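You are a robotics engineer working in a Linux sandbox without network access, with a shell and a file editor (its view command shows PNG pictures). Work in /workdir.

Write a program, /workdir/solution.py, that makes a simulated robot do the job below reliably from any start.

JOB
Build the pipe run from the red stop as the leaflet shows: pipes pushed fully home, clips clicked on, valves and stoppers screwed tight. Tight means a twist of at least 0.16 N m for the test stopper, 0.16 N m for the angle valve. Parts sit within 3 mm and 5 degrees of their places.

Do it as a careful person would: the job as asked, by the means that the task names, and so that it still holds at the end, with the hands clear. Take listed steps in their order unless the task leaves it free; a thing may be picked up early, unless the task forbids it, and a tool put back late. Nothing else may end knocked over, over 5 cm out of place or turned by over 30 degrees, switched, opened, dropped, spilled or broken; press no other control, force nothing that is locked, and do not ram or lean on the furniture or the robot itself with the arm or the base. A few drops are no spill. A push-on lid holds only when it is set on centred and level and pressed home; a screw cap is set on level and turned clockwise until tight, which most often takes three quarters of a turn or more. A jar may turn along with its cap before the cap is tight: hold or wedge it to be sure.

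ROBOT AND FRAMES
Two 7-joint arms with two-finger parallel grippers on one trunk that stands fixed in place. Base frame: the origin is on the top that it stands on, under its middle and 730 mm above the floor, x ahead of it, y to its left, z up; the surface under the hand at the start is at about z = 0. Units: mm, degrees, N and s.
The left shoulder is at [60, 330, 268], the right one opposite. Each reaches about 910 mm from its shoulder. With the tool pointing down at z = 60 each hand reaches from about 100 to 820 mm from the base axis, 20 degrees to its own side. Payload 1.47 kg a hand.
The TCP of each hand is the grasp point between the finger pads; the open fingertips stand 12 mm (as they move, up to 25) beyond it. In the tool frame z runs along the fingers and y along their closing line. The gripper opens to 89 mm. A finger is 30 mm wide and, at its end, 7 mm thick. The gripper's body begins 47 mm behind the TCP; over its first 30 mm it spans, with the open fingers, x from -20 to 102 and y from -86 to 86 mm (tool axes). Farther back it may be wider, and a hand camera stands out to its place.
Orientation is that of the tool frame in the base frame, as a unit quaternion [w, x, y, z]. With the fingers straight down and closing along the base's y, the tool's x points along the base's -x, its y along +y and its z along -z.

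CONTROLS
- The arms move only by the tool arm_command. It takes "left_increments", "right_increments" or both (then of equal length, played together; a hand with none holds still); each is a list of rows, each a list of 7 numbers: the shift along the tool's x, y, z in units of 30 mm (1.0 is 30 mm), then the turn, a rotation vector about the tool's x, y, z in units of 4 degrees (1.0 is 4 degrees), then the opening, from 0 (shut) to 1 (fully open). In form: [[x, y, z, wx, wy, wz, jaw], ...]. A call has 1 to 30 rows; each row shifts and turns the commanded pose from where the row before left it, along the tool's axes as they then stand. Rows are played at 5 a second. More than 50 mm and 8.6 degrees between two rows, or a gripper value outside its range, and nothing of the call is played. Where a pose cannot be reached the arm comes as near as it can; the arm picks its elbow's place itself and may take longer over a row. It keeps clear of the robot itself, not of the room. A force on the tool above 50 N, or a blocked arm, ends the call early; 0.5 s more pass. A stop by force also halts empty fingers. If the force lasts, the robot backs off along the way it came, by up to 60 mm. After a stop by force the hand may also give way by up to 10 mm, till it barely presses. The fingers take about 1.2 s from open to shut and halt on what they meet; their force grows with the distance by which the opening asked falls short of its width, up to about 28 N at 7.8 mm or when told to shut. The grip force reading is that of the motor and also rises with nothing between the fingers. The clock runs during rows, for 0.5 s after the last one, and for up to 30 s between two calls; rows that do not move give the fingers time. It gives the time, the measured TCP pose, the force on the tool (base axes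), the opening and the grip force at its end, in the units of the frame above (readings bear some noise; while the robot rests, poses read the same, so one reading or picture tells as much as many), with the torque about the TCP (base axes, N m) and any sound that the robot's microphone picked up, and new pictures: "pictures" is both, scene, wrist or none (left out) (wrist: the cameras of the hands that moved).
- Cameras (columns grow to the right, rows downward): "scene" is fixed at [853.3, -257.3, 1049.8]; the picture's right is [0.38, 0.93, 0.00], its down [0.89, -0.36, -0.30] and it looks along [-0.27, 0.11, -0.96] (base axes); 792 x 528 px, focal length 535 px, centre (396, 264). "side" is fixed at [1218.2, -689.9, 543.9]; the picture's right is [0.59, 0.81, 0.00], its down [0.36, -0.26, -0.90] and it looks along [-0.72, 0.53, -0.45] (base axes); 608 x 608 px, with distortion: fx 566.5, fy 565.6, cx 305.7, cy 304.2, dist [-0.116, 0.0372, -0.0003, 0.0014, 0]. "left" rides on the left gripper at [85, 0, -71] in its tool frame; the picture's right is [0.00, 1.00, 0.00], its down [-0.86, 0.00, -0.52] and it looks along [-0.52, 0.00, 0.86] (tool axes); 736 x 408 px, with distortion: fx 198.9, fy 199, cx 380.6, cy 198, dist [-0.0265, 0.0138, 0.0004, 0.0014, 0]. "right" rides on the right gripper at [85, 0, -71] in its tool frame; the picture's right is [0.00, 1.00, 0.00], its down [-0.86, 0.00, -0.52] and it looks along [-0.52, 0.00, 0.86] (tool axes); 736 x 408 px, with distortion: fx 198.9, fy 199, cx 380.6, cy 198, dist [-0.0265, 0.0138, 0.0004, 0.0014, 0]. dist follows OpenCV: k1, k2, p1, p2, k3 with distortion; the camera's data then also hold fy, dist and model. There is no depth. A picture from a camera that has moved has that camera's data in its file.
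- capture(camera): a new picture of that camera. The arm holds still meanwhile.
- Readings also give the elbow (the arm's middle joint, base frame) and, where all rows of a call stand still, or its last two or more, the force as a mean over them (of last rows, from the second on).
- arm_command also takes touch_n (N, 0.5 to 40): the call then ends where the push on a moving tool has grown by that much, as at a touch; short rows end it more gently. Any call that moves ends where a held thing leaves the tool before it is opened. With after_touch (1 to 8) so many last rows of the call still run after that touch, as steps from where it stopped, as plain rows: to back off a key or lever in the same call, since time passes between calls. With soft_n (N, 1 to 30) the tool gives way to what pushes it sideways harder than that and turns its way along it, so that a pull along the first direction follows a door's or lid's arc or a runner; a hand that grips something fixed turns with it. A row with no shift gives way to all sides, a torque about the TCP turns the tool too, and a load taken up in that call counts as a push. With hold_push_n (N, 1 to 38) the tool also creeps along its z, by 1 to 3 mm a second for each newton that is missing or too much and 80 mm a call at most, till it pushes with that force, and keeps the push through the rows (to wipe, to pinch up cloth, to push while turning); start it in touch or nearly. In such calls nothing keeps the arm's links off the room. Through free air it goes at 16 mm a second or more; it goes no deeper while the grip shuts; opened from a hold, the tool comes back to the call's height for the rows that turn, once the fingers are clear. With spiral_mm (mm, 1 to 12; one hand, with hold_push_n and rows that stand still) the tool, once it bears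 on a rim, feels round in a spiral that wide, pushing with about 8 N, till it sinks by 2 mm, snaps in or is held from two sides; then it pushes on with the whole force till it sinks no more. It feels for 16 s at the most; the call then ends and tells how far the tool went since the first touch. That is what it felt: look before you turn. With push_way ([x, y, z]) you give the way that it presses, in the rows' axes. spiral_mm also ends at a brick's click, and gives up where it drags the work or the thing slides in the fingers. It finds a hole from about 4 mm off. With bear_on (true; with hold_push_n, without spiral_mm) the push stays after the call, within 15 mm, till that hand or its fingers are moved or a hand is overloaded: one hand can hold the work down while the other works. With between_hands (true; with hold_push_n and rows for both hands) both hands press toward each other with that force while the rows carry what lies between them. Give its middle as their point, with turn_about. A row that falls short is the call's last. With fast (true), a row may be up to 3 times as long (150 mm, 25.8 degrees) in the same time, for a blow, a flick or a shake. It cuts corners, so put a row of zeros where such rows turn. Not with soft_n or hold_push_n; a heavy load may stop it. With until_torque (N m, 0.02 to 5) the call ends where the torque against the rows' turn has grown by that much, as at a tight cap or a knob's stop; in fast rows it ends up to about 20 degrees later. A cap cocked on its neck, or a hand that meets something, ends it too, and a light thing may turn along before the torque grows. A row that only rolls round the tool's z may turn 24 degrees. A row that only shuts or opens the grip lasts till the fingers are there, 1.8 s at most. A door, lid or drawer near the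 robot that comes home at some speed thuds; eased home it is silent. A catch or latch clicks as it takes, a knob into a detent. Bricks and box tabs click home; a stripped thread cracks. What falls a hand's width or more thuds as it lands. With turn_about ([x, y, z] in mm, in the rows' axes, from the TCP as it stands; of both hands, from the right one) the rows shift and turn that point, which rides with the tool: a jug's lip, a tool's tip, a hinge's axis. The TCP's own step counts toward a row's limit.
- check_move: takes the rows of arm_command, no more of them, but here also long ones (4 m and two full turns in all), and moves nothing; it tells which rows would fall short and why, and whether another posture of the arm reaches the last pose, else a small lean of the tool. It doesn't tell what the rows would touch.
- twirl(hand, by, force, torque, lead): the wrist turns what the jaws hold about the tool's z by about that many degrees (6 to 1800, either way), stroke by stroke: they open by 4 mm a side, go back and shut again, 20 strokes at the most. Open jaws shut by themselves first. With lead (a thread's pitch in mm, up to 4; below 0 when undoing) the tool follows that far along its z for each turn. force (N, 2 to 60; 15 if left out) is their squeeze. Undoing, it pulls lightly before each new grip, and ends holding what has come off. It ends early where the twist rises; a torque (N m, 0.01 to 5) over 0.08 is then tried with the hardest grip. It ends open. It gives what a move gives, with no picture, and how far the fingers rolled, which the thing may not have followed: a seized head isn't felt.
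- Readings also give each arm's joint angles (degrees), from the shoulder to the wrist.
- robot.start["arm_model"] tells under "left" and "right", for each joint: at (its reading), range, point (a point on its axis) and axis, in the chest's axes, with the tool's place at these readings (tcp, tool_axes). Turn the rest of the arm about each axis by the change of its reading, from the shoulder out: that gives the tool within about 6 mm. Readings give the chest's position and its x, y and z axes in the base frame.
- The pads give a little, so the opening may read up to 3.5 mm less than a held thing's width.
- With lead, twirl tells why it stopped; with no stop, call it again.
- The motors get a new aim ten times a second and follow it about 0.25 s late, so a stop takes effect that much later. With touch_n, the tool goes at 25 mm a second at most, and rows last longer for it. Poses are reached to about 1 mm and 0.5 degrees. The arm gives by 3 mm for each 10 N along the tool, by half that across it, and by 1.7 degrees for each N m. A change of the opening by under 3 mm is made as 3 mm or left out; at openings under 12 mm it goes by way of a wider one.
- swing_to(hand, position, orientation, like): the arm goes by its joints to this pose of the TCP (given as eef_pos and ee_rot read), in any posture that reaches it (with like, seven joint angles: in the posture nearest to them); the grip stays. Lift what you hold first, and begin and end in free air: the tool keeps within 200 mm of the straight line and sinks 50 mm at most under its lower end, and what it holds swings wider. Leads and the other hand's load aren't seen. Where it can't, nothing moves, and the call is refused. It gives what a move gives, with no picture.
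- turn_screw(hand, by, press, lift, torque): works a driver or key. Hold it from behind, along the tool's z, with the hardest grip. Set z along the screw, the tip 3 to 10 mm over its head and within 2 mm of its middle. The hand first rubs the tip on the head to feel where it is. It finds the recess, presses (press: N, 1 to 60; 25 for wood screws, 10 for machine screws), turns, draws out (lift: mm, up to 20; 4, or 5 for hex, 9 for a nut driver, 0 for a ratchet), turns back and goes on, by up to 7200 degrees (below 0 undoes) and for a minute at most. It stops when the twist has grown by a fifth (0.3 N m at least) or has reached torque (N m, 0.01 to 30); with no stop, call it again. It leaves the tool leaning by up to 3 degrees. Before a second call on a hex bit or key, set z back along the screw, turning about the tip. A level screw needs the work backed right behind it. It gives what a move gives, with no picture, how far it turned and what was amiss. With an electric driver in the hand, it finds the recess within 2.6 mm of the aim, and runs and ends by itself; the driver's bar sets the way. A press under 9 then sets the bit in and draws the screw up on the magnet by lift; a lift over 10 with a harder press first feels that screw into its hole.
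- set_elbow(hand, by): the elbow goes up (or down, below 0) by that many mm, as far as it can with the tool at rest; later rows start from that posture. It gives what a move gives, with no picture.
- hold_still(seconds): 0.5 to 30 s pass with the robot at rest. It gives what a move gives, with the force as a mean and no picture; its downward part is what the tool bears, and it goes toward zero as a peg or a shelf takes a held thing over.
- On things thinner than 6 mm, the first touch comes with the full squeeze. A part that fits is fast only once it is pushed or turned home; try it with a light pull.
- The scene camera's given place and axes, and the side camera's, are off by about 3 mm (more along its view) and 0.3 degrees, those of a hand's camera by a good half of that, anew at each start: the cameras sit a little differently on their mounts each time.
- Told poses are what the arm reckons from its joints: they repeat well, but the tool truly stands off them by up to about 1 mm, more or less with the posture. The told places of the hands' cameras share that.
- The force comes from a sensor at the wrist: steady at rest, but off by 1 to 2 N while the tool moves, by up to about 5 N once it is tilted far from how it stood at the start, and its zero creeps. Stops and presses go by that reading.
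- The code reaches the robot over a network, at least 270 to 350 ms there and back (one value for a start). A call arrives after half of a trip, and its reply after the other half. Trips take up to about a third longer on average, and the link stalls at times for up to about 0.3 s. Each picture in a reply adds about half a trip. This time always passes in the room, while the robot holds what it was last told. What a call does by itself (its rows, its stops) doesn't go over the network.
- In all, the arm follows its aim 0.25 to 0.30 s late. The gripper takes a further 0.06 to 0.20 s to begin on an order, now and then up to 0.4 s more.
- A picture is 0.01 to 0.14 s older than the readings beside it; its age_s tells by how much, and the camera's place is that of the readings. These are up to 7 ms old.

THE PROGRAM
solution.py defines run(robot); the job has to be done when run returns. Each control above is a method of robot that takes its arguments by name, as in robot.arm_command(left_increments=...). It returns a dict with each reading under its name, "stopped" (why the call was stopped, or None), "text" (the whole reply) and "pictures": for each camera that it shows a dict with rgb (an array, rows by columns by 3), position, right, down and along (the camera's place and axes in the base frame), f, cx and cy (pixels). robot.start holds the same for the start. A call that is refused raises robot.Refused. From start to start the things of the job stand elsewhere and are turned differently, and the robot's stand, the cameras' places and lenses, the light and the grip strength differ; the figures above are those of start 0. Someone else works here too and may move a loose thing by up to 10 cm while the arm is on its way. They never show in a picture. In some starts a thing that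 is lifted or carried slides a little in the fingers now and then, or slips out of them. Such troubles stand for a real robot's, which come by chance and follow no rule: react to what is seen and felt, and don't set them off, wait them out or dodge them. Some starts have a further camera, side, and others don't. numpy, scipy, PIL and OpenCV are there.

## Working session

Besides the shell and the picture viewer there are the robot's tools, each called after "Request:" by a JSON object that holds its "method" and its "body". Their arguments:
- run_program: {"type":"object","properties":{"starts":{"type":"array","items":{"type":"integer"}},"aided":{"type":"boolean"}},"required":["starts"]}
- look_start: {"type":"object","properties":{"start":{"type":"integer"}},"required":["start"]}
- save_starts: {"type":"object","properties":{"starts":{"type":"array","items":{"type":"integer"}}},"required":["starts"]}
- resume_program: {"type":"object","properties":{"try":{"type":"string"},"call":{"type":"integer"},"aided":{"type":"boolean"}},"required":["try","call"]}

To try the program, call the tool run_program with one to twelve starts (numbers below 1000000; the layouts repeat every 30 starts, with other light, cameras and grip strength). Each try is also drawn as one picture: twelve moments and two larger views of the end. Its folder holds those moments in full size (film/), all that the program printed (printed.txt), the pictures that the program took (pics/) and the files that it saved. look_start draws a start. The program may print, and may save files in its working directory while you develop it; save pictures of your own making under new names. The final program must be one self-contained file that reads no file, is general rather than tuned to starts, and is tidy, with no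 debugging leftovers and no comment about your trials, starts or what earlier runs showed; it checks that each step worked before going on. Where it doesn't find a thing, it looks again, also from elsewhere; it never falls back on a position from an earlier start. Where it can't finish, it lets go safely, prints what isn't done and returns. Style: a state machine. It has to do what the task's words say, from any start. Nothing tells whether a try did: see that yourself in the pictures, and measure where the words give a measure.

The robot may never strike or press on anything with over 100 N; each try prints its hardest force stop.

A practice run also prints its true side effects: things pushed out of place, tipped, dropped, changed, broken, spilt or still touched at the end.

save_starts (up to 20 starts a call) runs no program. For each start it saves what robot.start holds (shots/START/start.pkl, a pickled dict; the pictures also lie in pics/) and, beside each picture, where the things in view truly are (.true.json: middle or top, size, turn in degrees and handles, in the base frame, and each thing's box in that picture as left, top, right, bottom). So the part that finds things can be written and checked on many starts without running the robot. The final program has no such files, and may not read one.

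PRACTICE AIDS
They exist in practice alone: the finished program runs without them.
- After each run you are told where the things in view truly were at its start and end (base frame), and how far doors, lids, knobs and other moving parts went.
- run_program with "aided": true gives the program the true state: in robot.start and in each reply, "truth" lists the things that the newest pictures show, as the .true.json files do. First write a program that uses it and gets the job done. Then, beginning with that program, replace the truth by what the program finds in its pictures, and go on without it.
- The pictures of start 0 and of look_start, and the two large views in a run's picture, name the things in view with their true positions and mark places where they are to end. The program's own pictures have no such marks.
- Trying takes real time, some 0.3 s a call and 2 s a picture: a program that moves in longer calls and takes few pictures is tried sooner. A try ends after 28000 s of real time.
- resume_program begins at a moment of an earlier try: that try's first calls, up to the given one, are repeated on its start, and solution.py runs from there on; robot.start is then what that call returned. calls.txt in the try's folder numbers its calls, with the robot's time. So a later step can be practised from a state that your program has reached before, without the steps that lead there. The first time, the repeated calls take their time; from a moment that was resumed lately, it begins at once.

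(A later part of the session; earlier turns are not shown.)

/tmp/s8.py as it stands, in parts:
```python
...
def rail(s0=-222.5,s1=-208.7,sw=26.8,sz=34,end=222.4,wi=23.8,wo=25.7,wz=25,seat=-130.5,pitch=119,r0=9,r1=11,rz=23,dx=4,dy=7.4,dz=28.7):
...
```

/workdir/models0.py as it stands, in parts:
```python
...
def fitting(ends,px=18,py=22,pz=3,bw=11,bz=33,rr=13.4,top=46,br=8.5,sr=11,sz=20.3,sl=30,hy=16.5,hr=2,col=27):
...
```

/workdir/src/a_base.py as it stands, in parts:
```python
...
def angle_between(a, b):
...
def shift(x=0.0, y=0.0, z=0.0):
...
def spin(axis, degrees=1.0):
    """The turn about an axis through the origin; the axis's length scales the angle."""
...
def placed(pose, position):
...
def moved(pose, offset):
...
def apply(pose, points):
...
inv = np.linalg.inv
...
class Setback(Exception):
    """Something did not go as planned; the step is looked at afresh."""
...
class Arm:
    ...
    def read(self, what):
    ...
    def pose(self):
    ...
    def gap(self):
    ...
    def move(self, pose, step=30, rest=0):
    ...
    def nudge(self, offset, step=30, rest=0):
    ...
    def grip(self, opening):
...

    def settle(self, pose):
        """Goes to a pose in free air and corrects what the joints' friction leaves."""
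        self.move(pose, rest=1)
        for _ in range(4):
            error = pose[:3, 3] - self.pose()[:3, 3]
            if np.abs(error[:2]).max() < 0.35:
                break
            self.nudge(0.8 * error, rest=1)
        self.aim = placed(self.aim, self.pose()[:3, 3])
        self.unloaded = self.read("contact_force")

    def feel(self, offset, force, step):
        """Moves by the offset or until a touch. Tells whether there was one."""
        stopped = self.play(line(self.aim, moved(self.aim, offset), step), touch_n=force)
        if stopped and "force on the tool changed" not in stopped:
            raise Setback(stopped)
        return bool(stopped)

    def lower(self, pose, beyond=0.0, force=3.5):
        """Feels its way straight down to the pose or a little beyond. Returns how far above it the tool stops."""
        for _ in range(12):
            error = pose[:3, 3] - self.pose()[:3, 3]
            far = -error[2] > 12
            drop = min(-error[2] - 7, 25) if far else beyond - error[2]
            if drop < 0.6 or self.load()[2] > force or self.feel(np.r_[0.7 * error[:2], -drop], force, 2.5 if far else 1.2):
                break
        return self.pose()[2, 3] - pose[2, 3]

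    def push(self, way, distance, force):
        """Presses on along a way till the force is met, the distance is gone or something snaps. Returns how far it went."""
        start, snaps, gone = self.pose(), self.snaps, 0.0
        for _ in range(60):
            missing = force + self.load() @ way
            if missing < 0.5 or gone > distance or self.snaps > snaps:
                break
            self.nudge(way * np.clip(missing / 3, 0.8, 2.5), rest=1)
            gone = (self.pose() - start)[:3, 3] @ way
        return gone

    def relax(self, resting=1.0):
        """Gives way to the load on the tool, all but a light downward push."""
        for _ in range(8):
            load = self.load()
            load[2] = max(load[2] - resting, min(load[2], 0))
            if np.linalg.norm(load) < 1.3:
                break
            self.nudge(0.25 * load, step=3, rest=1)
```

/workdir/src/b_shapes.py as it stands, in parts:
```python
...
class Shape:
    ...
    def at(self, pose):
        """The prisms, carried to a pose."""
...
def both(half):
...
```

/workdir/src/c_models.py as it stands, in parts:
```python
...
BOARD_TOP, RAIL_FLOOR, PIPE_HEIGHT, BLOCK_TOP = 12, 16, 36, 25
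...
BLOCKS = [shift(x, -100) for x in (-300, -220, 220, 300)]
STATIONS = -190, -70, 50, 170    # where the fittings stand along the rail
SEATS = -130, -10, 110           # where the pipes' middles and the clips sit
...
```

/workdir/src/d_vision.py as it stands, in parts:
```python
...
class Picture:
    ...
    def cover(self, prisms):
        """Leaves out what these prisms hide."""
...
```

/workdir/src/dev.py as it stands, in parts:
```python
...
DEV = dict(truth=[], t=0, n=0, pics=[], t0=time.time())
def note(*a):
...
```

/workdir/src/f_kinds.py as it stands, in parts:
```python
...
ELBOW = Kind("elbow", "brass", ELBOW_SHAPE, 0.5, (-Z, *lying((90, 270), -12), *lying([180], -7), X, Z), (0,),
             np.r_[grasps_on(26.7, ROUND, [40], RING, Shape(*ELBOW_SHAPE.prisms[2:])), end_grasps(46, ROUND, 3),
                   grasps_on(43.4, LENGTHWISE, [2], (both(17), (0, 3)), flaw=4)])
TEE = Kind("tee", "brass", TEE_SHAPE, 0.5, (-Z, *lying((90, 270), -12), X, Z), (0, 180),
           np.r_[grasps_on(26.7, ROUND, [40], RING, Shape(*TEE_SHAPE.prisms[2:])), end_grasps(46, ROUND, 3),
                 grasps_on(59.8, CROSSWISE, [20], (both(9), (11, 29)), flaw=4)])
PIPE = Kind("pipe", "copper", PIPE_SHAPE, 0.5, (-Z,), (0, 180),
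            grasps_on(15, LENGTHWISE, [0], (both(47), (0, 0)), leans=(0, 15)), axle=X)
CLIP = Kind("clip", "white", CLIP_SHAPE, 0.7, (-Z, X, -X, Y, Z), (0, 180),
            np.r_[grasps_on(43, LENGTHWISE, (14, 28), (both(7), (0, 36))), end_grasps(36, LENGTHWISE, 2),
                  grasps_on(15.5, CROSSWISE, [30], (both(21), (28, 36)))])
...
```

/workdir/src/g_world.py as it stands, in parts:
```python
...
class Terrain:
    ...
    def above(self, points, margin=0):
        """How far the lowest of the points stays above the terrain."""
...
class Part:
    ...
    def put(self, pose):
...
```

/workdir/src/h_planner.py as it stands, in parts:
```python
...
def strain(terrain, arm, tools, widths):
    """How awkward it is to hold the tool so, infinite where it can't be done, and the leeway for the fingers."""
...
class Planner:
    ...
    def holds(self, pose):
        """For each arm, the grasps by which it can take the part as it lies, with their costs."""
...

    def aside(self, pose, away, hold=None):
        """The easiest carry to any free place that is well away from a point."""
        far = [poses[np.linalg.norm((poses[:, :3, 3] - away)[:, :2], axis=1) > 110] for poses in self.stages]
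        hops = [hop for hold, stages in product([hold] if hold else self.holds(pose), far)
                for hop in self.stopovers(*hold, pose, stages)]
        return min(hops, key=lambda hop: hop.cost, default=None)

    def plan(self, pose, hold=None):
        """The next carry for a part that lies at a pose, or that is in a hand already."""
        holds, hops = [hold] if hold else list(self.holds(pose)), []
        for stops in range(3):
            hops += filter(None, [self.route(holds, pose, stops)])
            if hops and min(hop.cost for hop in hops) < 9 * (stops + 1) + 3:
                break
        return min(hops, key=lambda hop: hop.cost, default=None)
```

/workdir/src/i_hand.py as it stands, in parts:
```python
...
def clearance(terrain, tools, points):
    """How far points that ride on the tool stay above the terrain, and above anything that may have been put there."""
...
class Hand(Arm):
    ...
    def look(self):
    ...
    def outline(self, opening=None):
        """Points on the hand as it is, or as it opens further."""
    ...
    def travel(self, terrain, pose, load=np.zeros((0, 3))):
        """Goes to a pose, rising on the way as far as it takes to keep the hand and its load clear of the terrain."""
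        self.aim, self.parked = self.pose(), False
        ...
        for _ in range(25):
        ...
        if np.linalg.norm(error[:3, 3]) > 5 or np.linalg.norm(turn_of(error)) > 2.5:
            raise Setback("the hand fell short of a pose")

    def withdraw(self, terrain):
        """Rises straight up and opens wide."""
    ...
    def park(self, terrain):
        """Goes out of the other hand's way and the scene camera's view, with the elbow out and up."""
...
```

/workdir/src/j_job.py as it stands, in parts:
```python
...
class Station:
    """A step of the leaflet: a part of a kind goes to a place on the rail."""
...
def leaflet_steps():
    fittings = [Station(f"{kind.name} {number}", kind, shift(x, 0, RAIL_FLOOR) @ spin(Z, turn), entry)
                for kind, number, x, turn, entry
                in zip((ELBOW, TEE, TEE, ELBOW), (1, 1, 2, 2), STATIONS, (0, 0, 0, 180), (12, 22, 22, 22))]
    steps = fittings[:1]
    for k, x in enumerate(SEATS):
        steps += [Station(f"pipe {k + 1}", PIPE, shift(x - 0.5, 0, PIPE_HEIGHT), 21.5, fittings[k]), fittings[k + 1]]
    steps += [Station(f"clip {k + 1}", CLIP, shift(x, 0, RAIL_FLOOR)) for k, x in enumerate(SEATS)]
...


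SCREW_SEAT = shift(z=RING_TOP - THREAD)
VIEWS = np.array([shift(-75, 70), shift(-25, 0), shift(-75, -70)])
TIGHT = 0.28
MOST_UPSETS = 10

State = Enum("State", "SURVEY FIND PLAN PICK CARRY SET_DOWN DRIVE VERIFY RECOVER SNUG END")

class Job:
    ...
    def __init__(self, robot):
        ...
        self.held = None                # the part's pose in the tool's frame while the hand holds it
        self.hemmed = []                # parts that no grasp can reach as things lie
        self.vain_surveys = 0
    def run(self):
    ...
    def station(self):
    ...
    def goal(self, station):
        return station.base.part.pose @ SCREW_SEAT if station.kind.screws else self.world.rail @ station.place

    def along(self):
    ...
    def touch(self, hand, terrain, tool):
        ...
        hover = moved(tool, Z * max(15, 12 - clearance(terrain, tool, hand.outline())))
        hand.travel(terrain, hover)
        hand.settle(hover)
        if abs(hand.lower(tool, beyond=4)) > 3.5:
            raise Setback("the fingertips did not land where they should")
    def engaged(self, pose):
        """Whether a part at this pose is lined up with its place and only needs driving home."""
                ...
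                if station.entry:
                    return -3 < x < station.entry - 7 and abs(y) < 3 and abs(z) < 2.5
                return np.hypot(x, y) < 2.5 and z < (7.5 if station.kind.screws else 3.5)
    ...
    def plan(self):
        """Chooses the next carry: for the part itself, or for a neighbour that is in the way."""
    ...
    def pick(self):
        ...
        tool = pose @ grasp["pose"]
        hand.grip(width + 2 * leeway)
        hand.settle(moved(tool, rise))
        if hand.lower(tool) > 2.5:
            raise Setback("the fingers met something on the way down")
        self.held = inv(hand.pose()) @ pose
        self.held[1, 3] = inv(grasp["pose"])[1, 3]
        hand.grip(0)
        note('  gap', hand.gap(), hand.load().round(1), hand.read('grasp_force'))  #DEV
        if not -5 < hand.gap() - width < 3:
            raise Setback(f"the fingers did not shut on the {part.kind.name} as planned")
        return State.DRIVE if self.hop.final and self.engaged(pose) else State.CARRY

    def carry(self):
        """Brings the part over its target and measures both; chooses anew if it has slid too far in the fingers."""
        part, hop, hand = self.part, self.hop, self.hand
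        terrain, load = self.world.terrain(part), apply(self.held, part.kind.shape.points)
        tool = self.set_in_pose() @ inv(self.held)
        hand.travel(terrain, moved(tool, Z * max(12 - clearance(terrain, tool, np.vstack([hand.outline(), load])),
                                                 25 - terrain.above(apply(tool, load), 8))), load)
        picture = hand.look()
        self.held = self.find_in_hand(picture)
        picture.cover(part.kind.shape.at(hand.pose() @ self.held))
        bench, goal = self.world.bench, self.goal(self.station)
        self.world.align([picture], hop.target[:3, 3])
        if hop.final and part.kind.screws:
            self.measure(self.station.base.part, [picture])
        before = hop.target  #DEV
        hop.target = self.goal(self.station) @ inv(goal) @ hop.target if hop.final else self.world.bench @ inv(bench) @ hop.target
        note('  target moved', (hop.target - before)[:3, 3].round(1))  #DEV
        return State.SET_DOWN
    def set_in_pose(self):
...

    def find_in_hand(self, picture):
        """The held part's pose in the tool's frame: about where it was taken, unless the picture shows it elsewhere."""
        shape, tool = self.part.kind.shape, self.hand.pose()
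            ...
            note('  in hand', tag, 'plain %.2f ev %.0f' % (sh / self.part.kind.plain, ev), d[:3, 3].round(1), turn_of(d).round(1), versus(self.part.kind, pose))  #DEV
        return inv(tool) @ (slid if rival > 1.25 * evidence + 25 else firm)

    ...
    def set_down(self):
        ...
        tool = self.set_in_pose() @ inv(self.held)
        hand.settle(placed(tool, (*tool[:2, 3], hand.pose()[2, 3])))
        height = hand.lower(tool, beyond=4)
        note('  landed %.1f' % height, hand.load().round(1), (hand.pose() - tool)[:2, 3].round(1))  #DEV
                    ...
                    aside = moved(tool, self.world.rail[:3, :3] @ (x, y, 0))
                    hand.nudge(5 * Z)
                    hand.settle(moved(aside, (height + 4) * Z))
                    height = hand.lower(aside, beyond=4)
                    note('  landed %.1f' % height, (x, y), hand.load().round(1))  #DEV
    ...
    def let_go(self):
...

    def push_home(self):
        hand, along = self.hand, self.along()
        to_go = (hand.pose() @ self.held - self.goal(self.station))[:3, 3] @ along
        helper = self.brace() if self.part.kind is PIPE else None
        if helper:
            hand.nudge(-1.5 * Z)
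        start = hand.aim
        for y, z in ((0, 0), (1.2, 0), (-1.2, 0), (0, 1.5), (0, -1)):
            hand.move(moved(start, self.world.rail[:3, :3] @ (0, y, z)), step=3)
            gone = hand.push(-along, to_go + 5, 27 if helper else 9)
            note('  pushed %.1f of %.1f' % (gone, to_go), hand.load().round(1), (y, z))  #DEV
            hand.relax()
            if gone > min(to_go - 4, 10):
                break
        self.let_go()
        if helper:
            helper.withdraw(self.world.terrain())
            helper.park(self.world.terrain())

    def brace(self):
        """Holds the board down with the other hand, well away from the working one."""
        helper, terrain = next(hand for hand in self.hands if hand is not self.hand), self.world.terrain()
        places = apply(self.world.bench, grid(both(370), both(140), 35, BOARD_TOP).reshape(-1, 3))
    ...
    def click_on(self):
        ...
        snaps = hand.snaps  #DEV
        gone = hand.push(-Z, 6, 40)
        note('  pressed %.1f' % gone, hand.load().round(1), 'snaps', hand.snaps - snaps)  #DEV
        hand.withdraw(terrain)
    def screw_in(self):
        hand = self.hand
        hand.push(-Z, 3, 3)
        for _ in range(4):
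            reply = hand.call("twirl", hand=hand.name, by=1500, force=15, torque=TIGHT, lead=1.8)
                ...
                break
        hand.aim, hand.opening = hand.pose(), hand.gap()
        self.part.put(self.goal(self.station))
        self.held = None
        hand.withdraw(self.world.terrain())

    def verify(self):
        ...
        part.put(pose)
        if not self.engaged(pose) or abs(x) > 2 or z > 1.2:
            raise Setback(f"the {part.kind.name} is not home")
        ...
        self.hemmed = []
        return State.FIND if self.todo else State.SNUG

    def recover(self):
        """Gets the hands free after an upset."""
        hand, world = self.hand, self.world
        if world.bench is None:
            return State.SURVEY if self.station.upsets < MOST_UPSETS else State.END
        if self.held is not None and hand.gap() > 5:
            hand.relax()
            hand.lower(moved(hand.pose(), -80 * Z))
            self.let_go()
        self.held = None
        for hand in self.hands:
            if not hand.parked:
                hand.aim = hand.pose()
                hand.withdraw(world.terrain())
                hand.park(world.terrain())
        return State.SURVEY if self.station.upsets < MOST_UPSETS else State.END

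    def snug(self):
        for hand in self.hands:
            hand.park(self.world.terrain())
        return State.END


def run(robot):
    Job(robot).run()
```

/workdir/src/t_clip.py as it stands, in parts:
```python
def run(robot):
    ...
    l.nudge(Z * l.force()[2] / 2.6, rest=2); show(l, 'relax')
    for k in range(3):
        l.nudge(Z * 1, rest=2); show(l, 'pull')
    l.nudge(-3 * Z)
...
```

```bash
cd /workdir && python - <<'E'
s=open('src/a_base.py').read()
a=s.index('    def settle('); b=s.index('    def feel(')
s=s[:a]+'''    def tare(self):
        self.unloaded = self.read("contact_force")

    def settle(self, position):
        """Goes to a position close by and corrects what the joints' friction leaves."""
        for _ in range(4):
            error = position - self.pose()[:3, 3]
            if np.abs(error[:2]).max() < 0.4:
                break
            self.nudge(0.9 * error, step=5, rest=1)

'''+s[b:]
s=s.replace("drop = min(-error[2] - 7, 25) if far","drop = min(-error[2] - 7, 35) if far").replace("force, 2.5 if far else 1.2)","force, 3.5 if far else 1.3)").replace("np.r_[0.7 * error[:2], -drop]","np.r_[0.8 * error[:2], -drop]")
a=s.index('    def push('); b=s.index('    def relax(')
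s=s[:a]+'''    def press(self, force):
        """Presses down in steps till the force is met or something snaps."""
        snaps = self.snaps
        for _ in range(20):
            if self.load()[2] > force or self.snaps > snaps:
                break
            self.nudge(-1.5 * Z, rest=1)

'''+s[b:]
open('src/a_base.py','w').write(s)

s=open('src/i_hand.py').read()
s=s.replace('''            raise Setback("the hand fell short of a pose")
''','''            raise Setback("the hand fell short of a pose")
        self.tare()
''')
open('src/i_hand.py','w').write(s)

s=open('src/h_planner.py').read()
s=s.replace("def aside(self, pose, away, hold=None):","def aside(self, pose, away):").replace("product([hold] if hold else self.holds(pose), far)\n                for hop","product(self.holds(pose), far) for hop")
s=s.replace("def plan(self, pose, hold=None):","def plan(self, pose):").replace("that lies at a pose, or that is in a hand already.","that lies at a pose.").replace("[hold] if hold else list(self.holds(pose)), []","list(self.holds(pose)), []")
open('src/h_planner.py','w').write(s)

s=open('src/j_job.py').read()
s=s.replace('''shift(x, 0, RAIL_FLOOR) @ spin(Z, turn), entry)
                for kind, number, x, turn, entry
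                in zip((ELBOW, TEE, TEE, ELBOW), (1, 1, 2, 2), STATIONS, (0, 0, 0, 180), (12, 22, 22, 22))]''','''shift(x, 0, RAIL_FLOOR) @ spin(Z, turn), entry)
                for kind, number, x, turn, entry
                in zip((ELBOW, TEE, TEE, ELBOW), (1, 1, 2, 2), STATIONS, (0, 0, 0, 180), (12, 22.5, 22.5, 22.5))]''')
s=s.replace('''shift(x - 0.5, 0, PIPE_HEIGHT), 21.5, fittings[k])''','''shift(STATIONS[k] + 60, 0, PIPE_HEIGHT), 21.5, fittings[k])''')
s=s.replace('''    for k, x in enumerate(SEATS):
        steps += [Station(f"pipe''','''    for k in range(3):
        steps += [Station(f"pipe''')
s=s.replace("RECOVER SNUG END","RECOVER END")
s=s.replace('''        return station.base.part.pose @ SCREW_SEAT if station.kind.screws else self.world.rail @ station.place
''','''        """Where a step's part is to end; what goes into a fitting follows that fitting."""
        if station.kind.screws:
            return station.base.part.pose @ SCREW_SEAT
        return moved(self.world.rail @ station.place, self.along() * (self.creep(station.base) if station.base else 0))

    def creep(self, station):
        """How far a fitted part stands beyond its place, along the rail."""
        return (station.part.pose - self.world.rail @ station.place)[:3, 3] @ self.along()
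''')
s=s.replace('''        hand.travel(terrain, hover)
        hand.settle(hover)
''','''        hand.travel(terrain, hover)
''')
s=s.replace('''        hand.settle(moved(tool, rise))
        if hand.lower(tool) > 2.5:
            raise Setback("the fingers met something on the way down")
        self.held = inv(hand.pose()) @ pose
        self.held[1, 3] = inv(grasp["pose"])[1, 3]
        hand.grip(0)
''','''        hand.move(moved(tool, rise))
        if hand.lower(tool) > 2.5:
            raise Setback("the fingers met something on the way down")
        held = inv(hand.pose()) @ pose
        held[1, 3] = inv(grasp["pose"])[1, 3]
        hand.grip(0)
''')
s=s.replace('''            raise Setback(f"the fingers did not shut on the {part.kind.name} as planned")
''','''            hand.grip(width + 2 * leeway)
            raise Setback(f"the fingers did not shut on the {part.kind.name} as planned")
        self.held, self.taken_at = held, tool
''')
s=s.replace('''        self.hemmed = []                # parts''','''        self.taken_at = None            # the tool's pose where it took the part
        self.hemmed = []                # parts''')
a=s.index('    def carry(self):'); b=s.index('        picture.cover(part.kind.shape.at(hand.pose() @ self.held))')
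s=s[:a]+'''    def carry(self):
        """Brings the part over its target and measures both."""
        part, hop, hand = self.part, self.hop, self.hand
        terrain = self.world.terrain(part)
        for _ in range(3):
            tool, load = self.set_in_pose() @ inv(self.held), apply(self.held, part.kind.shape.points)
            rise = max(12 - clearance(terrain, tool, np.vstack([hand.outline(), load])), 25 - terrain.above(apply(tool, load), 8))
            hand.travel(terrain, moved(tool, Z * rise), load)
            picture = hand.look()
            self.held, slid = self.find_in_hand(picture)
            if not slid:
                break
            if self.taken_at is None:
                hop.target = tool @ self.held
            elif not self.can_set_down(terrain):
                raise Setback(f"the {part.kind.name} slid too far in the fingers")
'''+s[b:]
s=s.replace('''    def find_in_hand(self, picture):
        """The held part's pose in the tool's frame: about where it was taken, unless the picture shows it elsewhere."""''','''    def can_set_down(self, terrain):
        tools = shift(z=1.5) @ np.array([self.set_in_pose(), self.hop.target]) @ inv(self.held)
        axial = angle_between(self.held[:3, 2], -Z) < 4 and np.hypot(*self.held[:2, 3]) < 3
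        return (np.isfinite(strain(terrain, self.hand, tools, np.full(2, self.hop.grasp["width"]))[0]).all()
                and (axial or not (self.hop.final and self.part.kind.screws)))

    def find_in_hand(self, picture):
        """The held part's pose in the tool's frame, and whether it has slid from where it was."""''')
s=s.replace('''        return inv(tool) @ (slid if rival > 1.25 * evidence + 25 else firm)''','''        has_slid = rival > 1.25 * evidence + 25
        return inv(tool) @ (slid if has_slid else firm), has_slid''')
s=s.replace('''        hand.settle(placed(tool, (*tool[:2, 3], hand.pose()[2, 3])))
''','''        hand.move(moved(placed(tool, hand.aim[:3, 3]), (tool - hand.pose())[:3, 3] * (1, 1, 0)))
''')
s=s.replace('''                    hand.nudge(5 * Z)
                    hand.settle(moved(aside, (height + 4) * Z))
''','''                    hand.nudge(4 * Z)
                    hand.settle(aside[:3, 3] + (height + 4) * Z)
''')
a=s.index('    def push_home(self):'); b=s.index('    def brace(self):')
s=s[:a]+'''    def push_home(self):
        """Slides a fitting up to the run, or presses a pipe into its socket, feeling about if it catches on a rim."""
        hand, along, goal = self.hand, self.along(), self.goal(self.station)
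        helper = self.brace() if self.part.kind is PIPE else None
        start = moved(hand.pose(), -1.5 * Z if helper else 0 * Z)
        for y, z in ((0, 0), (1.2, 0), (-1.2, 0), (0, 1.5), (0, -1)):
            hand.move(moved(start, self.world.rail[:3, :3] @ (0, y, z)), step=3)
            beyond = (hand.pose() @ self.held - goal)[:3, 3] @ along
            touched = hand.feel(-along * (beyond + (22 if helper else 8)), 24 if helper else 6, 1.8)
            note('  pushed from %.1f to %.1f' % (beyond, (hand.pose() @ self.held - goal)[:3, 3] @ along), touched, hand.load().round(1), (y, z))  #DEV
            hand.relax()
            beyond = (hand.pose() @ self.held - goal)[:3, 3] @ along
            if beyond < 9:
                break
        if self.station.place[0, 3] == STATIONS[-1]:
            hand.settle(hand.pose()[:3, 3] + along * END_PLAY)
        self.let_go()
        if helper:
            helper.withdraw(self.world.terrain())
            helper.park(self.world.terrain())

'''+s[b:]
s=s.replace("TIGHT = 0.28","END_PLAY = 1.0      # a run that is pushed up hard comes out a little short; the last elbow is eased back by so much\nTIGHT = 0.28")
s=s.replace('''        gone = hand.push(-Z, 6, 40)
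        note('  pressed %.1f' % gone, hand''','''        hand.press(38)
        note('  pressed %.1f' % (hand.pose() - tool)[2, 3], hand''')
s=s.replace("        hand.push(-Z, 3, 3)\n","        hand.press(2)\n")
s=s.replace('''        hand.aim, hand.opening = hand.pose(), hand.gap()
        self.part.put(self.goal(self.station))
''','''        hand.aim, hand.opening = hand.pose(), hand.gap()
        creep = (hand.pose() - self.world.rail @ self.station.place)[:3, 3] @ self.along()
        note('  creep %.1f' % creep)  #DEV
        self.part.put(self.goal(self.station))
''')
s=s.replace("if not self.engaged(pose) or abs(x) > 2 or z > 1.2:","if not self.engaged(pose) or x > 1.4 and part.kind is not CLIP or z > 1.5:")
s=s.replace('''        return State.FIND if self.todo else State.SNUG
''','''        if not self.todo:
            self.hand.park(world.terrain())
        return State.FIND if self.todo else State.END
''')
a=s.index('    def recover(self):'); b=s.index('def run(robot):')
s=s[:a]+'''    def recover(self):
        """Gets the hands free after an upset. A part that is still held goes back to where it was taken."""
        hand, world = self.hand, self.world
        if self.held is not None:
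            hand.aim = hand.pose()
            hand.grip(0)
            if hand.gap() < 5:
                self.held = None
            elif self.engaged(hand.pose() @ self.held):
                self.let_go()
            elif self.taken_at is not None:
                self.hop, self.taken_at = replace(self.hop, target=self.taken_at @ self.held, final=False), None
                return State.CARRY
            else:
                hand.lower(moved(hand.pose(), -150 * Z))
                self.let_go()
        for hand in self.hands:
            if not hand.parked and world.bench is not None:
                hand.withdraw(world.terrain())
                hand.park(world.terrain())
        return State.SURVEY if self.station.upsets < MOST_UPSETS else State.END


'''+s[b:]
s=s.replace("return -3 < x < station.entry - 7","return -4 < x < station.entry - 7")
open('src/j_job.py','w').write(s)
s=open('src/c_models.py').read()
s=s.replace("STATIONS = -190, -70, 50, 170    # where the fittings stand along the rail","STATIONS = -190.3, -70.7, 48.9, 168.5    # where the fittings stand along the rail")
open('src/c_models.py','w').write(s)
E
sed -i 's/^MOST_UPSETS = 10/MOST_UPSETS = 10\nMOST_UPSETS = 4  #DEV/' src/j_job.py; ./mk; python -c "import solution"
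```

```text
(no output)
```

Request:
{"method": "run_program", "body": {"starts": [10,1,3,13,22,26], "aided": true}}

```text
start 10: the program ran to its end; ended at 915 s after 456 calls; force stops 0; side effects: none; picture: runs/030_start10/film.png
truly, at the start (base frame, mm): brass elbow middle [398.0, -168.0, 35.0], turned 11.0 degrees; copper pipe middle [560.0, -155.0, 27.0], turned 90.0 degrees; brass tee middle [556.0, -358.0, 35.0], turned -134.0 degrees; copper pipe middle [560.0, -20.0, 27.0], turned 90.0 degrees; brass tee middle [668.0, 136.0, 35.0], turned 166.0 degrees; copper pipe middle [560.0, 115.0, 27.0], turned 90.0 degrees; brass elbow middle [340.0, 271.0, 31.0], turned -100.0 degrees; pipe clip middle [568.0, -257.0, 20.0], turned -113.0 degrees; pipe clip middle [669.0, -206.0, 20.0], turned -86.0 degrees; pipe clip middle [620.0, -143.0, 20.0], turned -121.0 degrees; test stopper middle [676.0, -310.0, 26.0], turned -139.0 degrees; angle valve middle [678.0, -366.0, 25.0], turned -3.0 degrees; angle valve middle [569.0, 358.0, 25.0], turned -157.0 degrees; test stopper middle [470.0, 401.0, 18.0], turned 113.0 degrees; leaflet middle [222.0, -92.0, 133.0], turned 92.0 degrees; mounting rail middle [465.0, -20.0, 23.0], turned 90.0 degrees
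truly, at the end (base frame, mm): brass elbow middle [467.0, -205.0, 39.0], turned 90.0 degrees; copper pipe middle [467.0, -151.0, 36.0], turned 90.0 degrees; brass tee middle [467.0, -92.0, 39.0], turned -90.0 degrees; copper pipe middle [467.0, -32.0, 36.0], turned 90.0 degrees; brass tee middle [466.0, 28.0, 39.0], turned 92.0 degrees; copper pipe middle [464.0, 88.0, 36.0], turned 93.0 degrees; brass elbow middle [467.0, 160.0, 39.0], turned -90.0 degrees; pipe clip middle [568.0, -257.0, 20.0], turned -125.0 degrees; pipe clip middle [670.0, -206.0, 20.0], turned -102.0 degrees; pipe clip middle [620.0, -143.0, 20.0], turned -132.0 degrees; test stopper middle [676.0, -310.0, 26.0], turned -139.0 degrees; angle valve middle [678.0, -367.0, 25.0], turned -2.0 degrees; angle valve middle [570.0, 357.0, 25.0], turned -157.0 degrees; test stopper middle [470.0, 401.0, 18.0], turned 113.0 degrees; kitchen scale middle [200.0, 820.0, 39.0], turned 0.0 degrees
truly, parts that move: kitchen scale tare button slides from 0 (shut) to 2 (open) mm: -0 at the start, -0 to -0 on the way, -0 at the end
elbow 2: the elbow is not home
elbow 2: the elbow is not home
elbow 2: the elbow is not home
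elbow 2: the elbow is not home
Not done: elbow 2, clip 1, clip 2, clip 3, valve on tee 1, valve on tee 2, stopper on elbow 1, stopper on elbow 2

start 1: the program ran to its end; ended at 2953 s after 1255 calls; force stops 0; side effects: none; picture: runs/030_start1/film.png
truly, at the start (base frame, mm): brass elbow middle [388.0, -320.0, 35.0], turned -129.0 degrees; copper pipe middle [560.0, -155.0, 27.0], turned 90.0 degrees; brass tee middle [609.0, -393.0, 35.0], turned 14.0 degrees; copper pipe middle [560.0, -20.0, 27.0], turned 90.0 degrees; brass tee middle [684.0, 224.0, 35.0], turned 72.0 degrees; copper pipe middle [560.0, 115.0, 27.0], turned 90.0 degrees; brass elbow middle [398.0, 259.0, 35.0], turned -71.0 degrees; pipe clip middle [697.0, -86.0, 20.0], turned -72.0 degrees; pipe clip middle [644.0, 131.0, 20.0], turned 122.0 degrees; pipe clip middle [516.0, 272.0, 20.0], turned 43.0 degrees; test stopper middle [658.0, -278.0, 26.0], turned 117.0 degrees; angle valve middle [698.0, -152.0, 25.0], turned 23.0 degrees; angle valve middle [524.0, 356.0, 25.0], turned 72.0 degrees; test stopper middle [671.0, -10.0, 26.0], turned 33.0 degrees; leaflet middle [222.0, -22.0, 133.0], turned 93.0 degrees; mounting rail middle [465.0, -20.0, 23.0], turned 90.0 degrees
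truly, at the end (base frame, mm): brass elbow middle [467.0, -204.0, 39.0], turned 91.0 degrees; copper pipe middle [467.0, -150.0, 36.0], turned -90.0 degrees; brass tee middle [467.0, -91.0, 39.0], turned 90.0 degrees; copper pipe middle [467.0, -31.0, 36.0], turned 90.0 degrees; brass tee middle [467.0, 29.0, 39.0], turned 90.0 degrees; copper pipe middle [467.0, 89.0, 36.0], turned 90.0 degrees; brass elbow middle [467.0, 145.0, 39.0], turned -90.0 degrees; pipe clip middle [466.0, -151.0, 34.0], turned -90.0 degrees; pipe clip middle [467.0, -31.0, 34.0], turned 90.0 degrees; pipe clip middle [467.0, 89.0, 34.0], turned 91.0 degrees; test stopper middle [467.0, -210.0, 74.0], turned -6.0 degrees; angle valve middle [464.0, -92.0, 83.0], turned -58.0 degrees; angle valve middle [470.0, 29.0, 83.0], turned 89.0 degrees; test stopper middle [467.0, 151.0, 74.0], turned 62.0 degrees; kitchen scale middle [200.0, 820.0, 39.0], turned 0.0 degrees
truly, parts that move: kitchen scale tare button slides from 0 (shut) to 2 (open) mm: -0 at the start, -0 to -0 on the way, -0 at the end
clip 1: stopped in row 23 (right hand): the arm was blocked (upper arm on something outside); the commanded pose is now the measured one
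clip 1: the hand fell short of a pose
clip 1: the hand fell short of a pose
clip 1: the hand fell short of a pose
clip 1: the clip slid too far in the fingers
valve on tee 1: stopped in row 28 (right hand): the arm was blocked (upper arm on something outside); the commanded pose is now the measured one
The pipe run is built.

start 3: the program ran to its end; ended at 1098 s after 512 calls; force stops 0; side effects: none; picture: runs/030_start3/film.png
truly, at the start (base frame, mm): brass elbow middle [418.0, -296.0, 35.0], turned 175.0 degrees; copper pipe middle [560.0, -155.0, 27.0], turned 90.0 degrees; brass tee middle [671.0, -118.0, 35.0], turned -131.0 degrees; copper pipe middle [560.0, -20.0, 27.0], turned 90.0 degrees; brass tee middle [528.0, 322.0, 35.0], turned -150.0 degrees; copper pipe middle [560.0, 115.0, 27.0], turned 90.0 degrees; brass elbow middle [387.0, 288.0, 35.0], turned -49.0 degrees; pipe clip middle [702.0, -190.0, 20.0], turned -29.0 degrees; pipe clip middle [589.0, 199.0, 20.0], turned 171.0 degrees; pipe clip middle [594.0, -167.0, 20.0], turned 14.0 degrees; test stopper middle [651.0, -362.0, 26.0], turned -137.0 degrees; angle valve middle [565.0, -386.0, 25.0], turned -89.0 degrees; angle valve middle [695.0, 295.0, 25.0], turned 77.0 degrees; test stopper middle [646.0, 122.0, 26.0], turned -177.0 degrees; leaflet middle [213.0, 38.0, 133.0], turned 98.0 degrees; mounting rail middle [465.0, -20.0, 23.0], turned 90.0 degrees
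truly, at the end (base frame, mm): brass elbow middle [466.0, -205.0, 39.0], turned 90.0 degrees; copper pipe middle [466.0, 88.0, 36.0], turned 90.0 degrees; brass tee middle [466.0, -92.0, 39.0], turned -90.0 degrees; copper pipe middle [466.0, -151.0, 36.0], turned 90.0 degrees; brass tee middle [466.0, 28.0, 39.0], turned 90.0 degrees; copper pipe middle [466.0, -31.0, 36.0], turned 90.0 degrees; brass elbow middle [466.0, 152.0, 41.0], turned -89.0 degrees; pipe clip middle [703.0, -190.0, 20.0], turned -37.0 degrees; pipe clip middle [590.0, 199.0, 20.0], turned 174.0 degrees; pipe clip middle [668.0, -108.0, 20.0], turned -177.0 degrees; test stopper middle [652.0, -362.0, 26.0], turned -136.0 degrees; angle valve middle [567.0, -387.0, 25.0], turned -89.0 degrees; angle valve middle [696.0, 295.0, 25.0], turned 77.0 degrees; test stopper middle [647.0, 121.0, 26.0], turned -177.0 degrees; kitchen scale middle [200.0, 820.0, 39.0], turned 0.0 degrees
truly, parts that move: kitchen scale tare button slides from 0 (shut) to 2 (open) mm: -0 at the start, -0 to -0 on the way, -0 at the end
pipe 3: the hand fell short of a pose
elbow 2: the elbow is not home
elbow 2: the elbow is not home
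elbow 2: the elbow is not home
elbow 2: the elbow is not home
Not done: elbow 2, clip 1, clip 2, clip 3, valve on tee 1, valve on tee 2, stopper on elbow 1, stopper on elbow 2

start 13: the program ran to its end; ended at 1528 s after 662 calls; force stops 0; side effects: none; picture: runs/030_start13/film.png
truly, at the start (base frame, mm): brass elbow middle [372.0, -238.0, 35.0], turned 119.0 degrees; copper pipe middle [560.0, -55.0, 27.0], turned 90.0 degrees; brass tee middle [545.0, -244.0, 35.0], turned 60.0 degrees; copper pipe middle [560.0, 80.0, 27.0], turned 90.0 degrees; brass tee middle [677.0, 442.0, 35.0], turned 77.0 degrees; copper pipe middle [561.0, 215.0, 27.0], turned 90.0 degrees; brass elbow middle [341.0, 365.0, 32.0], turned -7.0 degrees; pipe clip middle [674.0, -28.0, 20.0], turned -152.0 degrees; pipe clip middle [685.0, -90.0, 20.0], turned 63.0 degrees; pipe clip middle [651.0, 102.0, 20.0], turned 126.0 degrees; test stopper middle [465.0, -320.0, 25.0], turned 7.0 degrees; angle valve middle [696.0, -213.0, 25.0], turned 157.0 degrees; angle valve middle [662.0, 260.0, 25.0], turned 56.0 degrees; test stopper middle [520.0, 260.0, 26.0], turned -177.0 degrees; mounting rail middle [465.0, 80.0, 23.0], turned 90.0 degrees; leaflet middle [239.0, 83.0, 133.0], turned 91.0 degrees
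truly, at the end (base frame, mm): brass elbow middle [467.0, -105.0, 39.0], turned 90.0 degrees; copper pipe middle [467.0, -52.0, 36.0], turned 90.0 degrees; brass tee middle [466.0, 8.0, 39.0], turned 90.0 degrees; copper pipe middle [466.0, 68.0, 36.0], turned 90.0 degrees; brass tee middle [466.0, 128.0, 39.0], turned -90.0 degrees; copper pipe middle [466.0, 187.0, 36.0], turned 90.0 degrees; brass elbow middle [466.0, 242.0, 39.0], turned -90.0 degrees; pipe clip middle [467.0, -51.0, 34.0], turned -89.0 degrees; pipe clip middle [686.0, -90.0, 20.0], turned 81.0 degrees; pipe clip middle [614.0, 78.0, 20.0], turned 35.0 degrees; test stopper middle [466.0, -320.0, 25.0], turned 7.0 degrees; angle valve middle [697.0, -213.0, 25.0], turned 157.0 degrees; angle valve middle [663.0, 261.0, 25.0], turned 57.0 degrees; test stopper middle [521.0, 260.0, 26.0], turned -177.0 degrees
truly, parts that move: kitchen scale tare button slides from 0 (shut) to 2 (open) mm: -0 at the start, -0 to -0 on the way, -0 at the end
pipe 2: the hand fell short of a pose
clip 1: stopped in row 22 (right hand): the arm was blocked (forearm on something outside); the commanded pose is now the measured one
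clip 1: stopped in row 17 (right hand): the arm was blocked (forearm on something outside); the commanded pose is now the measured one
clip 1: stopped in row 8 (left hand): the held thing left the tool; the commanded pose is now the measured one
clip 2: the hand fell short of a pose
clip 2: the hand fell short of a pose
clip 2: the hand fell short of a pose
clip 2: the hand fell short of a pose
clip 2: the hand fell short of a pose
Not done: clip 2, clip 3, valve on tee 1, valve on tee 2, stopper on elbow 1, stopper on elbow 2

start 22: the program ran to its end; ended at 10 s after 4 calls; force stops 0; side effects: run leaflet is still touched; picture: runs/030_start22/film.png
truly, at the start (base frame, mm): brass elbow middle [398.0, -224.0, 35.0], turned -77.0 degrees; copper pipe middle [560.0, -105.0, 27.0], turned 90.0 degrees; brass tee middle [537.0, -356.0, 35.0], turned -70.0 degrees; copper pipe middle [560.0, 30.0, 27.0], turned 90.0 degrees; brass tee middle [409.0, 452.0, 29.0], turned 6.0 degrees; copper pipe middle [560.0, 165.0, 27.0], turned 90.0 degrees; brass elbow middle [481.0, 310.0, 35.0], turned -5.0 degrees; pipe clip middle [674.0, -43.0, 20.0], turned -178.0 degrees; pipe clip middle [624.0, -15.0, 20.0], turned 75.0 degrees; pipe clip middle [659.0, 183.0, 20.0], turned 7.0 degrees; test stopper middle [655.0, -144.0, 26.0], turned -125.0 degrees; angle valve middle [696.0, -321.0, 25.0], turned 91.0 degrees; angle valve middle [520.0, 437.0, 20.0], turned 135.0 degrees; test stopper middle [669.0, 390.0, 26.0], turned 15.0 degrees; leaflet middle [216.0, 39.0, 133.0], turned 83.0 degrees; mounting rail middle [465.0, 30.0, 23.0], turned 90.0 degrees
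truly, at the end (base frame, mm): brass elbow middle [403.0, -217.0, 35.0], turned -79.0 degrees; copper pipe middle [569.0, -102.0, 26.0], turned 88.0 degrees; brass tee middle [538.0, -352.0, 35.0], turned -72.0 degrees; copper pipe middle [573.0, 33.0, 26.0], turned 88.0 degrees; brass tee middle [418.0, 462.0, 29.0], turned 14.0 degrees; copper pipe middle [576.0, 168.0, 26.0], turned 88.0 degrees; brass elbow middle [498.0, 315.0, 35.0], turned -7.0 degrees; pipe clip middle [683.0, -43.0, 20.0], turned -178.0 degrees; pipe clip middle [634.0, -14.0, 20.0], turned 68.0 degrees; pipe clip middle [673.0, 183.0, 20.0], turned 2.0 degrees; test stopper middle [660.0, -142.0, 26.0], turned 155.0 degrees; angle valve middle [698.0, -322.0, 25.0], turned 90.0 degrees; angle valve middle [534.0, 443.0, 20.0], turned 153.0 degrees; test stopper middle [686.0, 392.0, 26.0], turned 93.0 degrees; leaflet middle [253.0, 50.0, 133.0], turned 83.0 degrees; mounting rail middle [477.0, 35.0, 23.0], turned 88.0 degrees
elbow 1: stopped in row 16 (left hand): the arm was blocked (upper arm on something outside); the commanded pose is now the measured one
elbow 1: stopped in row 3 (left hand): the arm was blocked (upper arm on something outside); the commanded pose is now the measured one
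elbow 1: stopped in row 3 (left hand): the arm was blocked (upper arm on something outside); the commanded pose is now the measured one
elbow 1: stopped in row 4 (left hand): the arm was blocked (upper arm on something outside); the commanded pose is now the measured one
Not done: elbow 1, pipe 1, tee 1, pipe 2, tee 2, pipe 3, elbow 2, clip 1, clip 2, clip 3, valve on tee 1, valve on tee 2, stopper on elbow 1, stopper on elbow 2

start 26: the program ran to its end; ended at 1764 s after 798 calls; force stops 0; side effects: none; picture: runs/030_start26/film.png
truly, at the start (base frame, mm): brass elbow middle [382.0, -111.0, 35.0], turned -12.0 degrees; copper pipe middle [560.0, -55.0, 27.0], turned 90.0 degrees; brass tee middle [635.0, -14.0, 35.0], turned 70.0 degrees; copper pipe middle [560.0, 80.0, 27.0], turned 90.0 degrees; brass tee middle [552.0, 499.0, 30.0], turned 121.0 degrees; copper pipe middle [560.0, 215.0, 27.0], turned 90.0 degrees; brass elbow middle [369.0, 327.0, 35.0], turned -91.0 degrees; pipe clip middle [673.0, 185.0, 20.0], turned -132.0 degrees; pipe clip middle [691.0, 242.0, 20.0], turned -148.0 degrees; pipe clip middle [595.0, 98.0, 20.0], turned -174.0 degrees; test stopper middle [564.0, -298.0, 26.0], turned 127.0 degrees; angle valve middle [451.0, -306.0, 25.0], turned -173.0 degrees; angle valve middle [421.0, 488.0, 19.0], turned 146.0 degrees; test stopper middle [518.0, 397.0, 26.0], turned 46.0 degrees; mounting rail middle [465.0, 80.0, 23.0], turned 90.0 degrees; pipe run job board middle [535.0, 80.0, 14.0], turned 90.0 degrees
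truly, at the end (base frame, mm): brass elbow middle [468.0, -105.0, 39.0], turned 90.0 degrees; copper pipe middle [468.0, -51.0, 36.0], turned 89.0 degrees; brass tee middle [468.0, 9.0, 39.0], turned -88.0 degrees; copper pipe middle [468.0, 190.0, 36.0], turned 90.0 degrees; brass tee middle [468.0, 130.0, 39.0], turned 90.0 degrees; copper pipe middle [467.0, 70.0, 36.0], turned 90.0 degrees; brass elbow middle [468.0, 243.0, 39.0], turned -90.0 degrees; pipe clip middle [468.0, 69.0, 34.0], turned 90.0 degrees; pipe clip middle [468.0, 189.0, 34.0], turned 92.0 degrees; pipe clip middle [468.0, -51.0, 34.0], turned 90.0 degrees; test stopper middle [565.0, -299.0, 26.0], turned 127.0 degrees; angle valve middle [466.0, 6.0, 83.0], turned -31.0 degrees; angle valve middle [422.0, 487.0, 19.0], turned 149.0 degrees; test stopper middle [520.0, 396.0, 26.0], turned 46.0 degrees
truly, parts that move: kitchen scale tare button slides from 0 (shut) to 2 (open) mm: -0 at the start, -0 to -0 on the way, -0 at the end
pipe 3: the pipe is not home
elbow 2: the elbow is not home
elbow 2: the elbow is not home
elbow 2: the elbow is not home
clip 2: stopped in row 17 (left hand): the arm was blocked (upper arm on something outside); the commanded pose is now the measured one
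valve on tee 2: no grasp was found
valve on tee 2: no grasp was found
valve on tee 2: no grasp was found
valve on tee 2: no grasp was found
Not done: valve on tee 2, stopper on elbow 1, stopper on elbow 2
```

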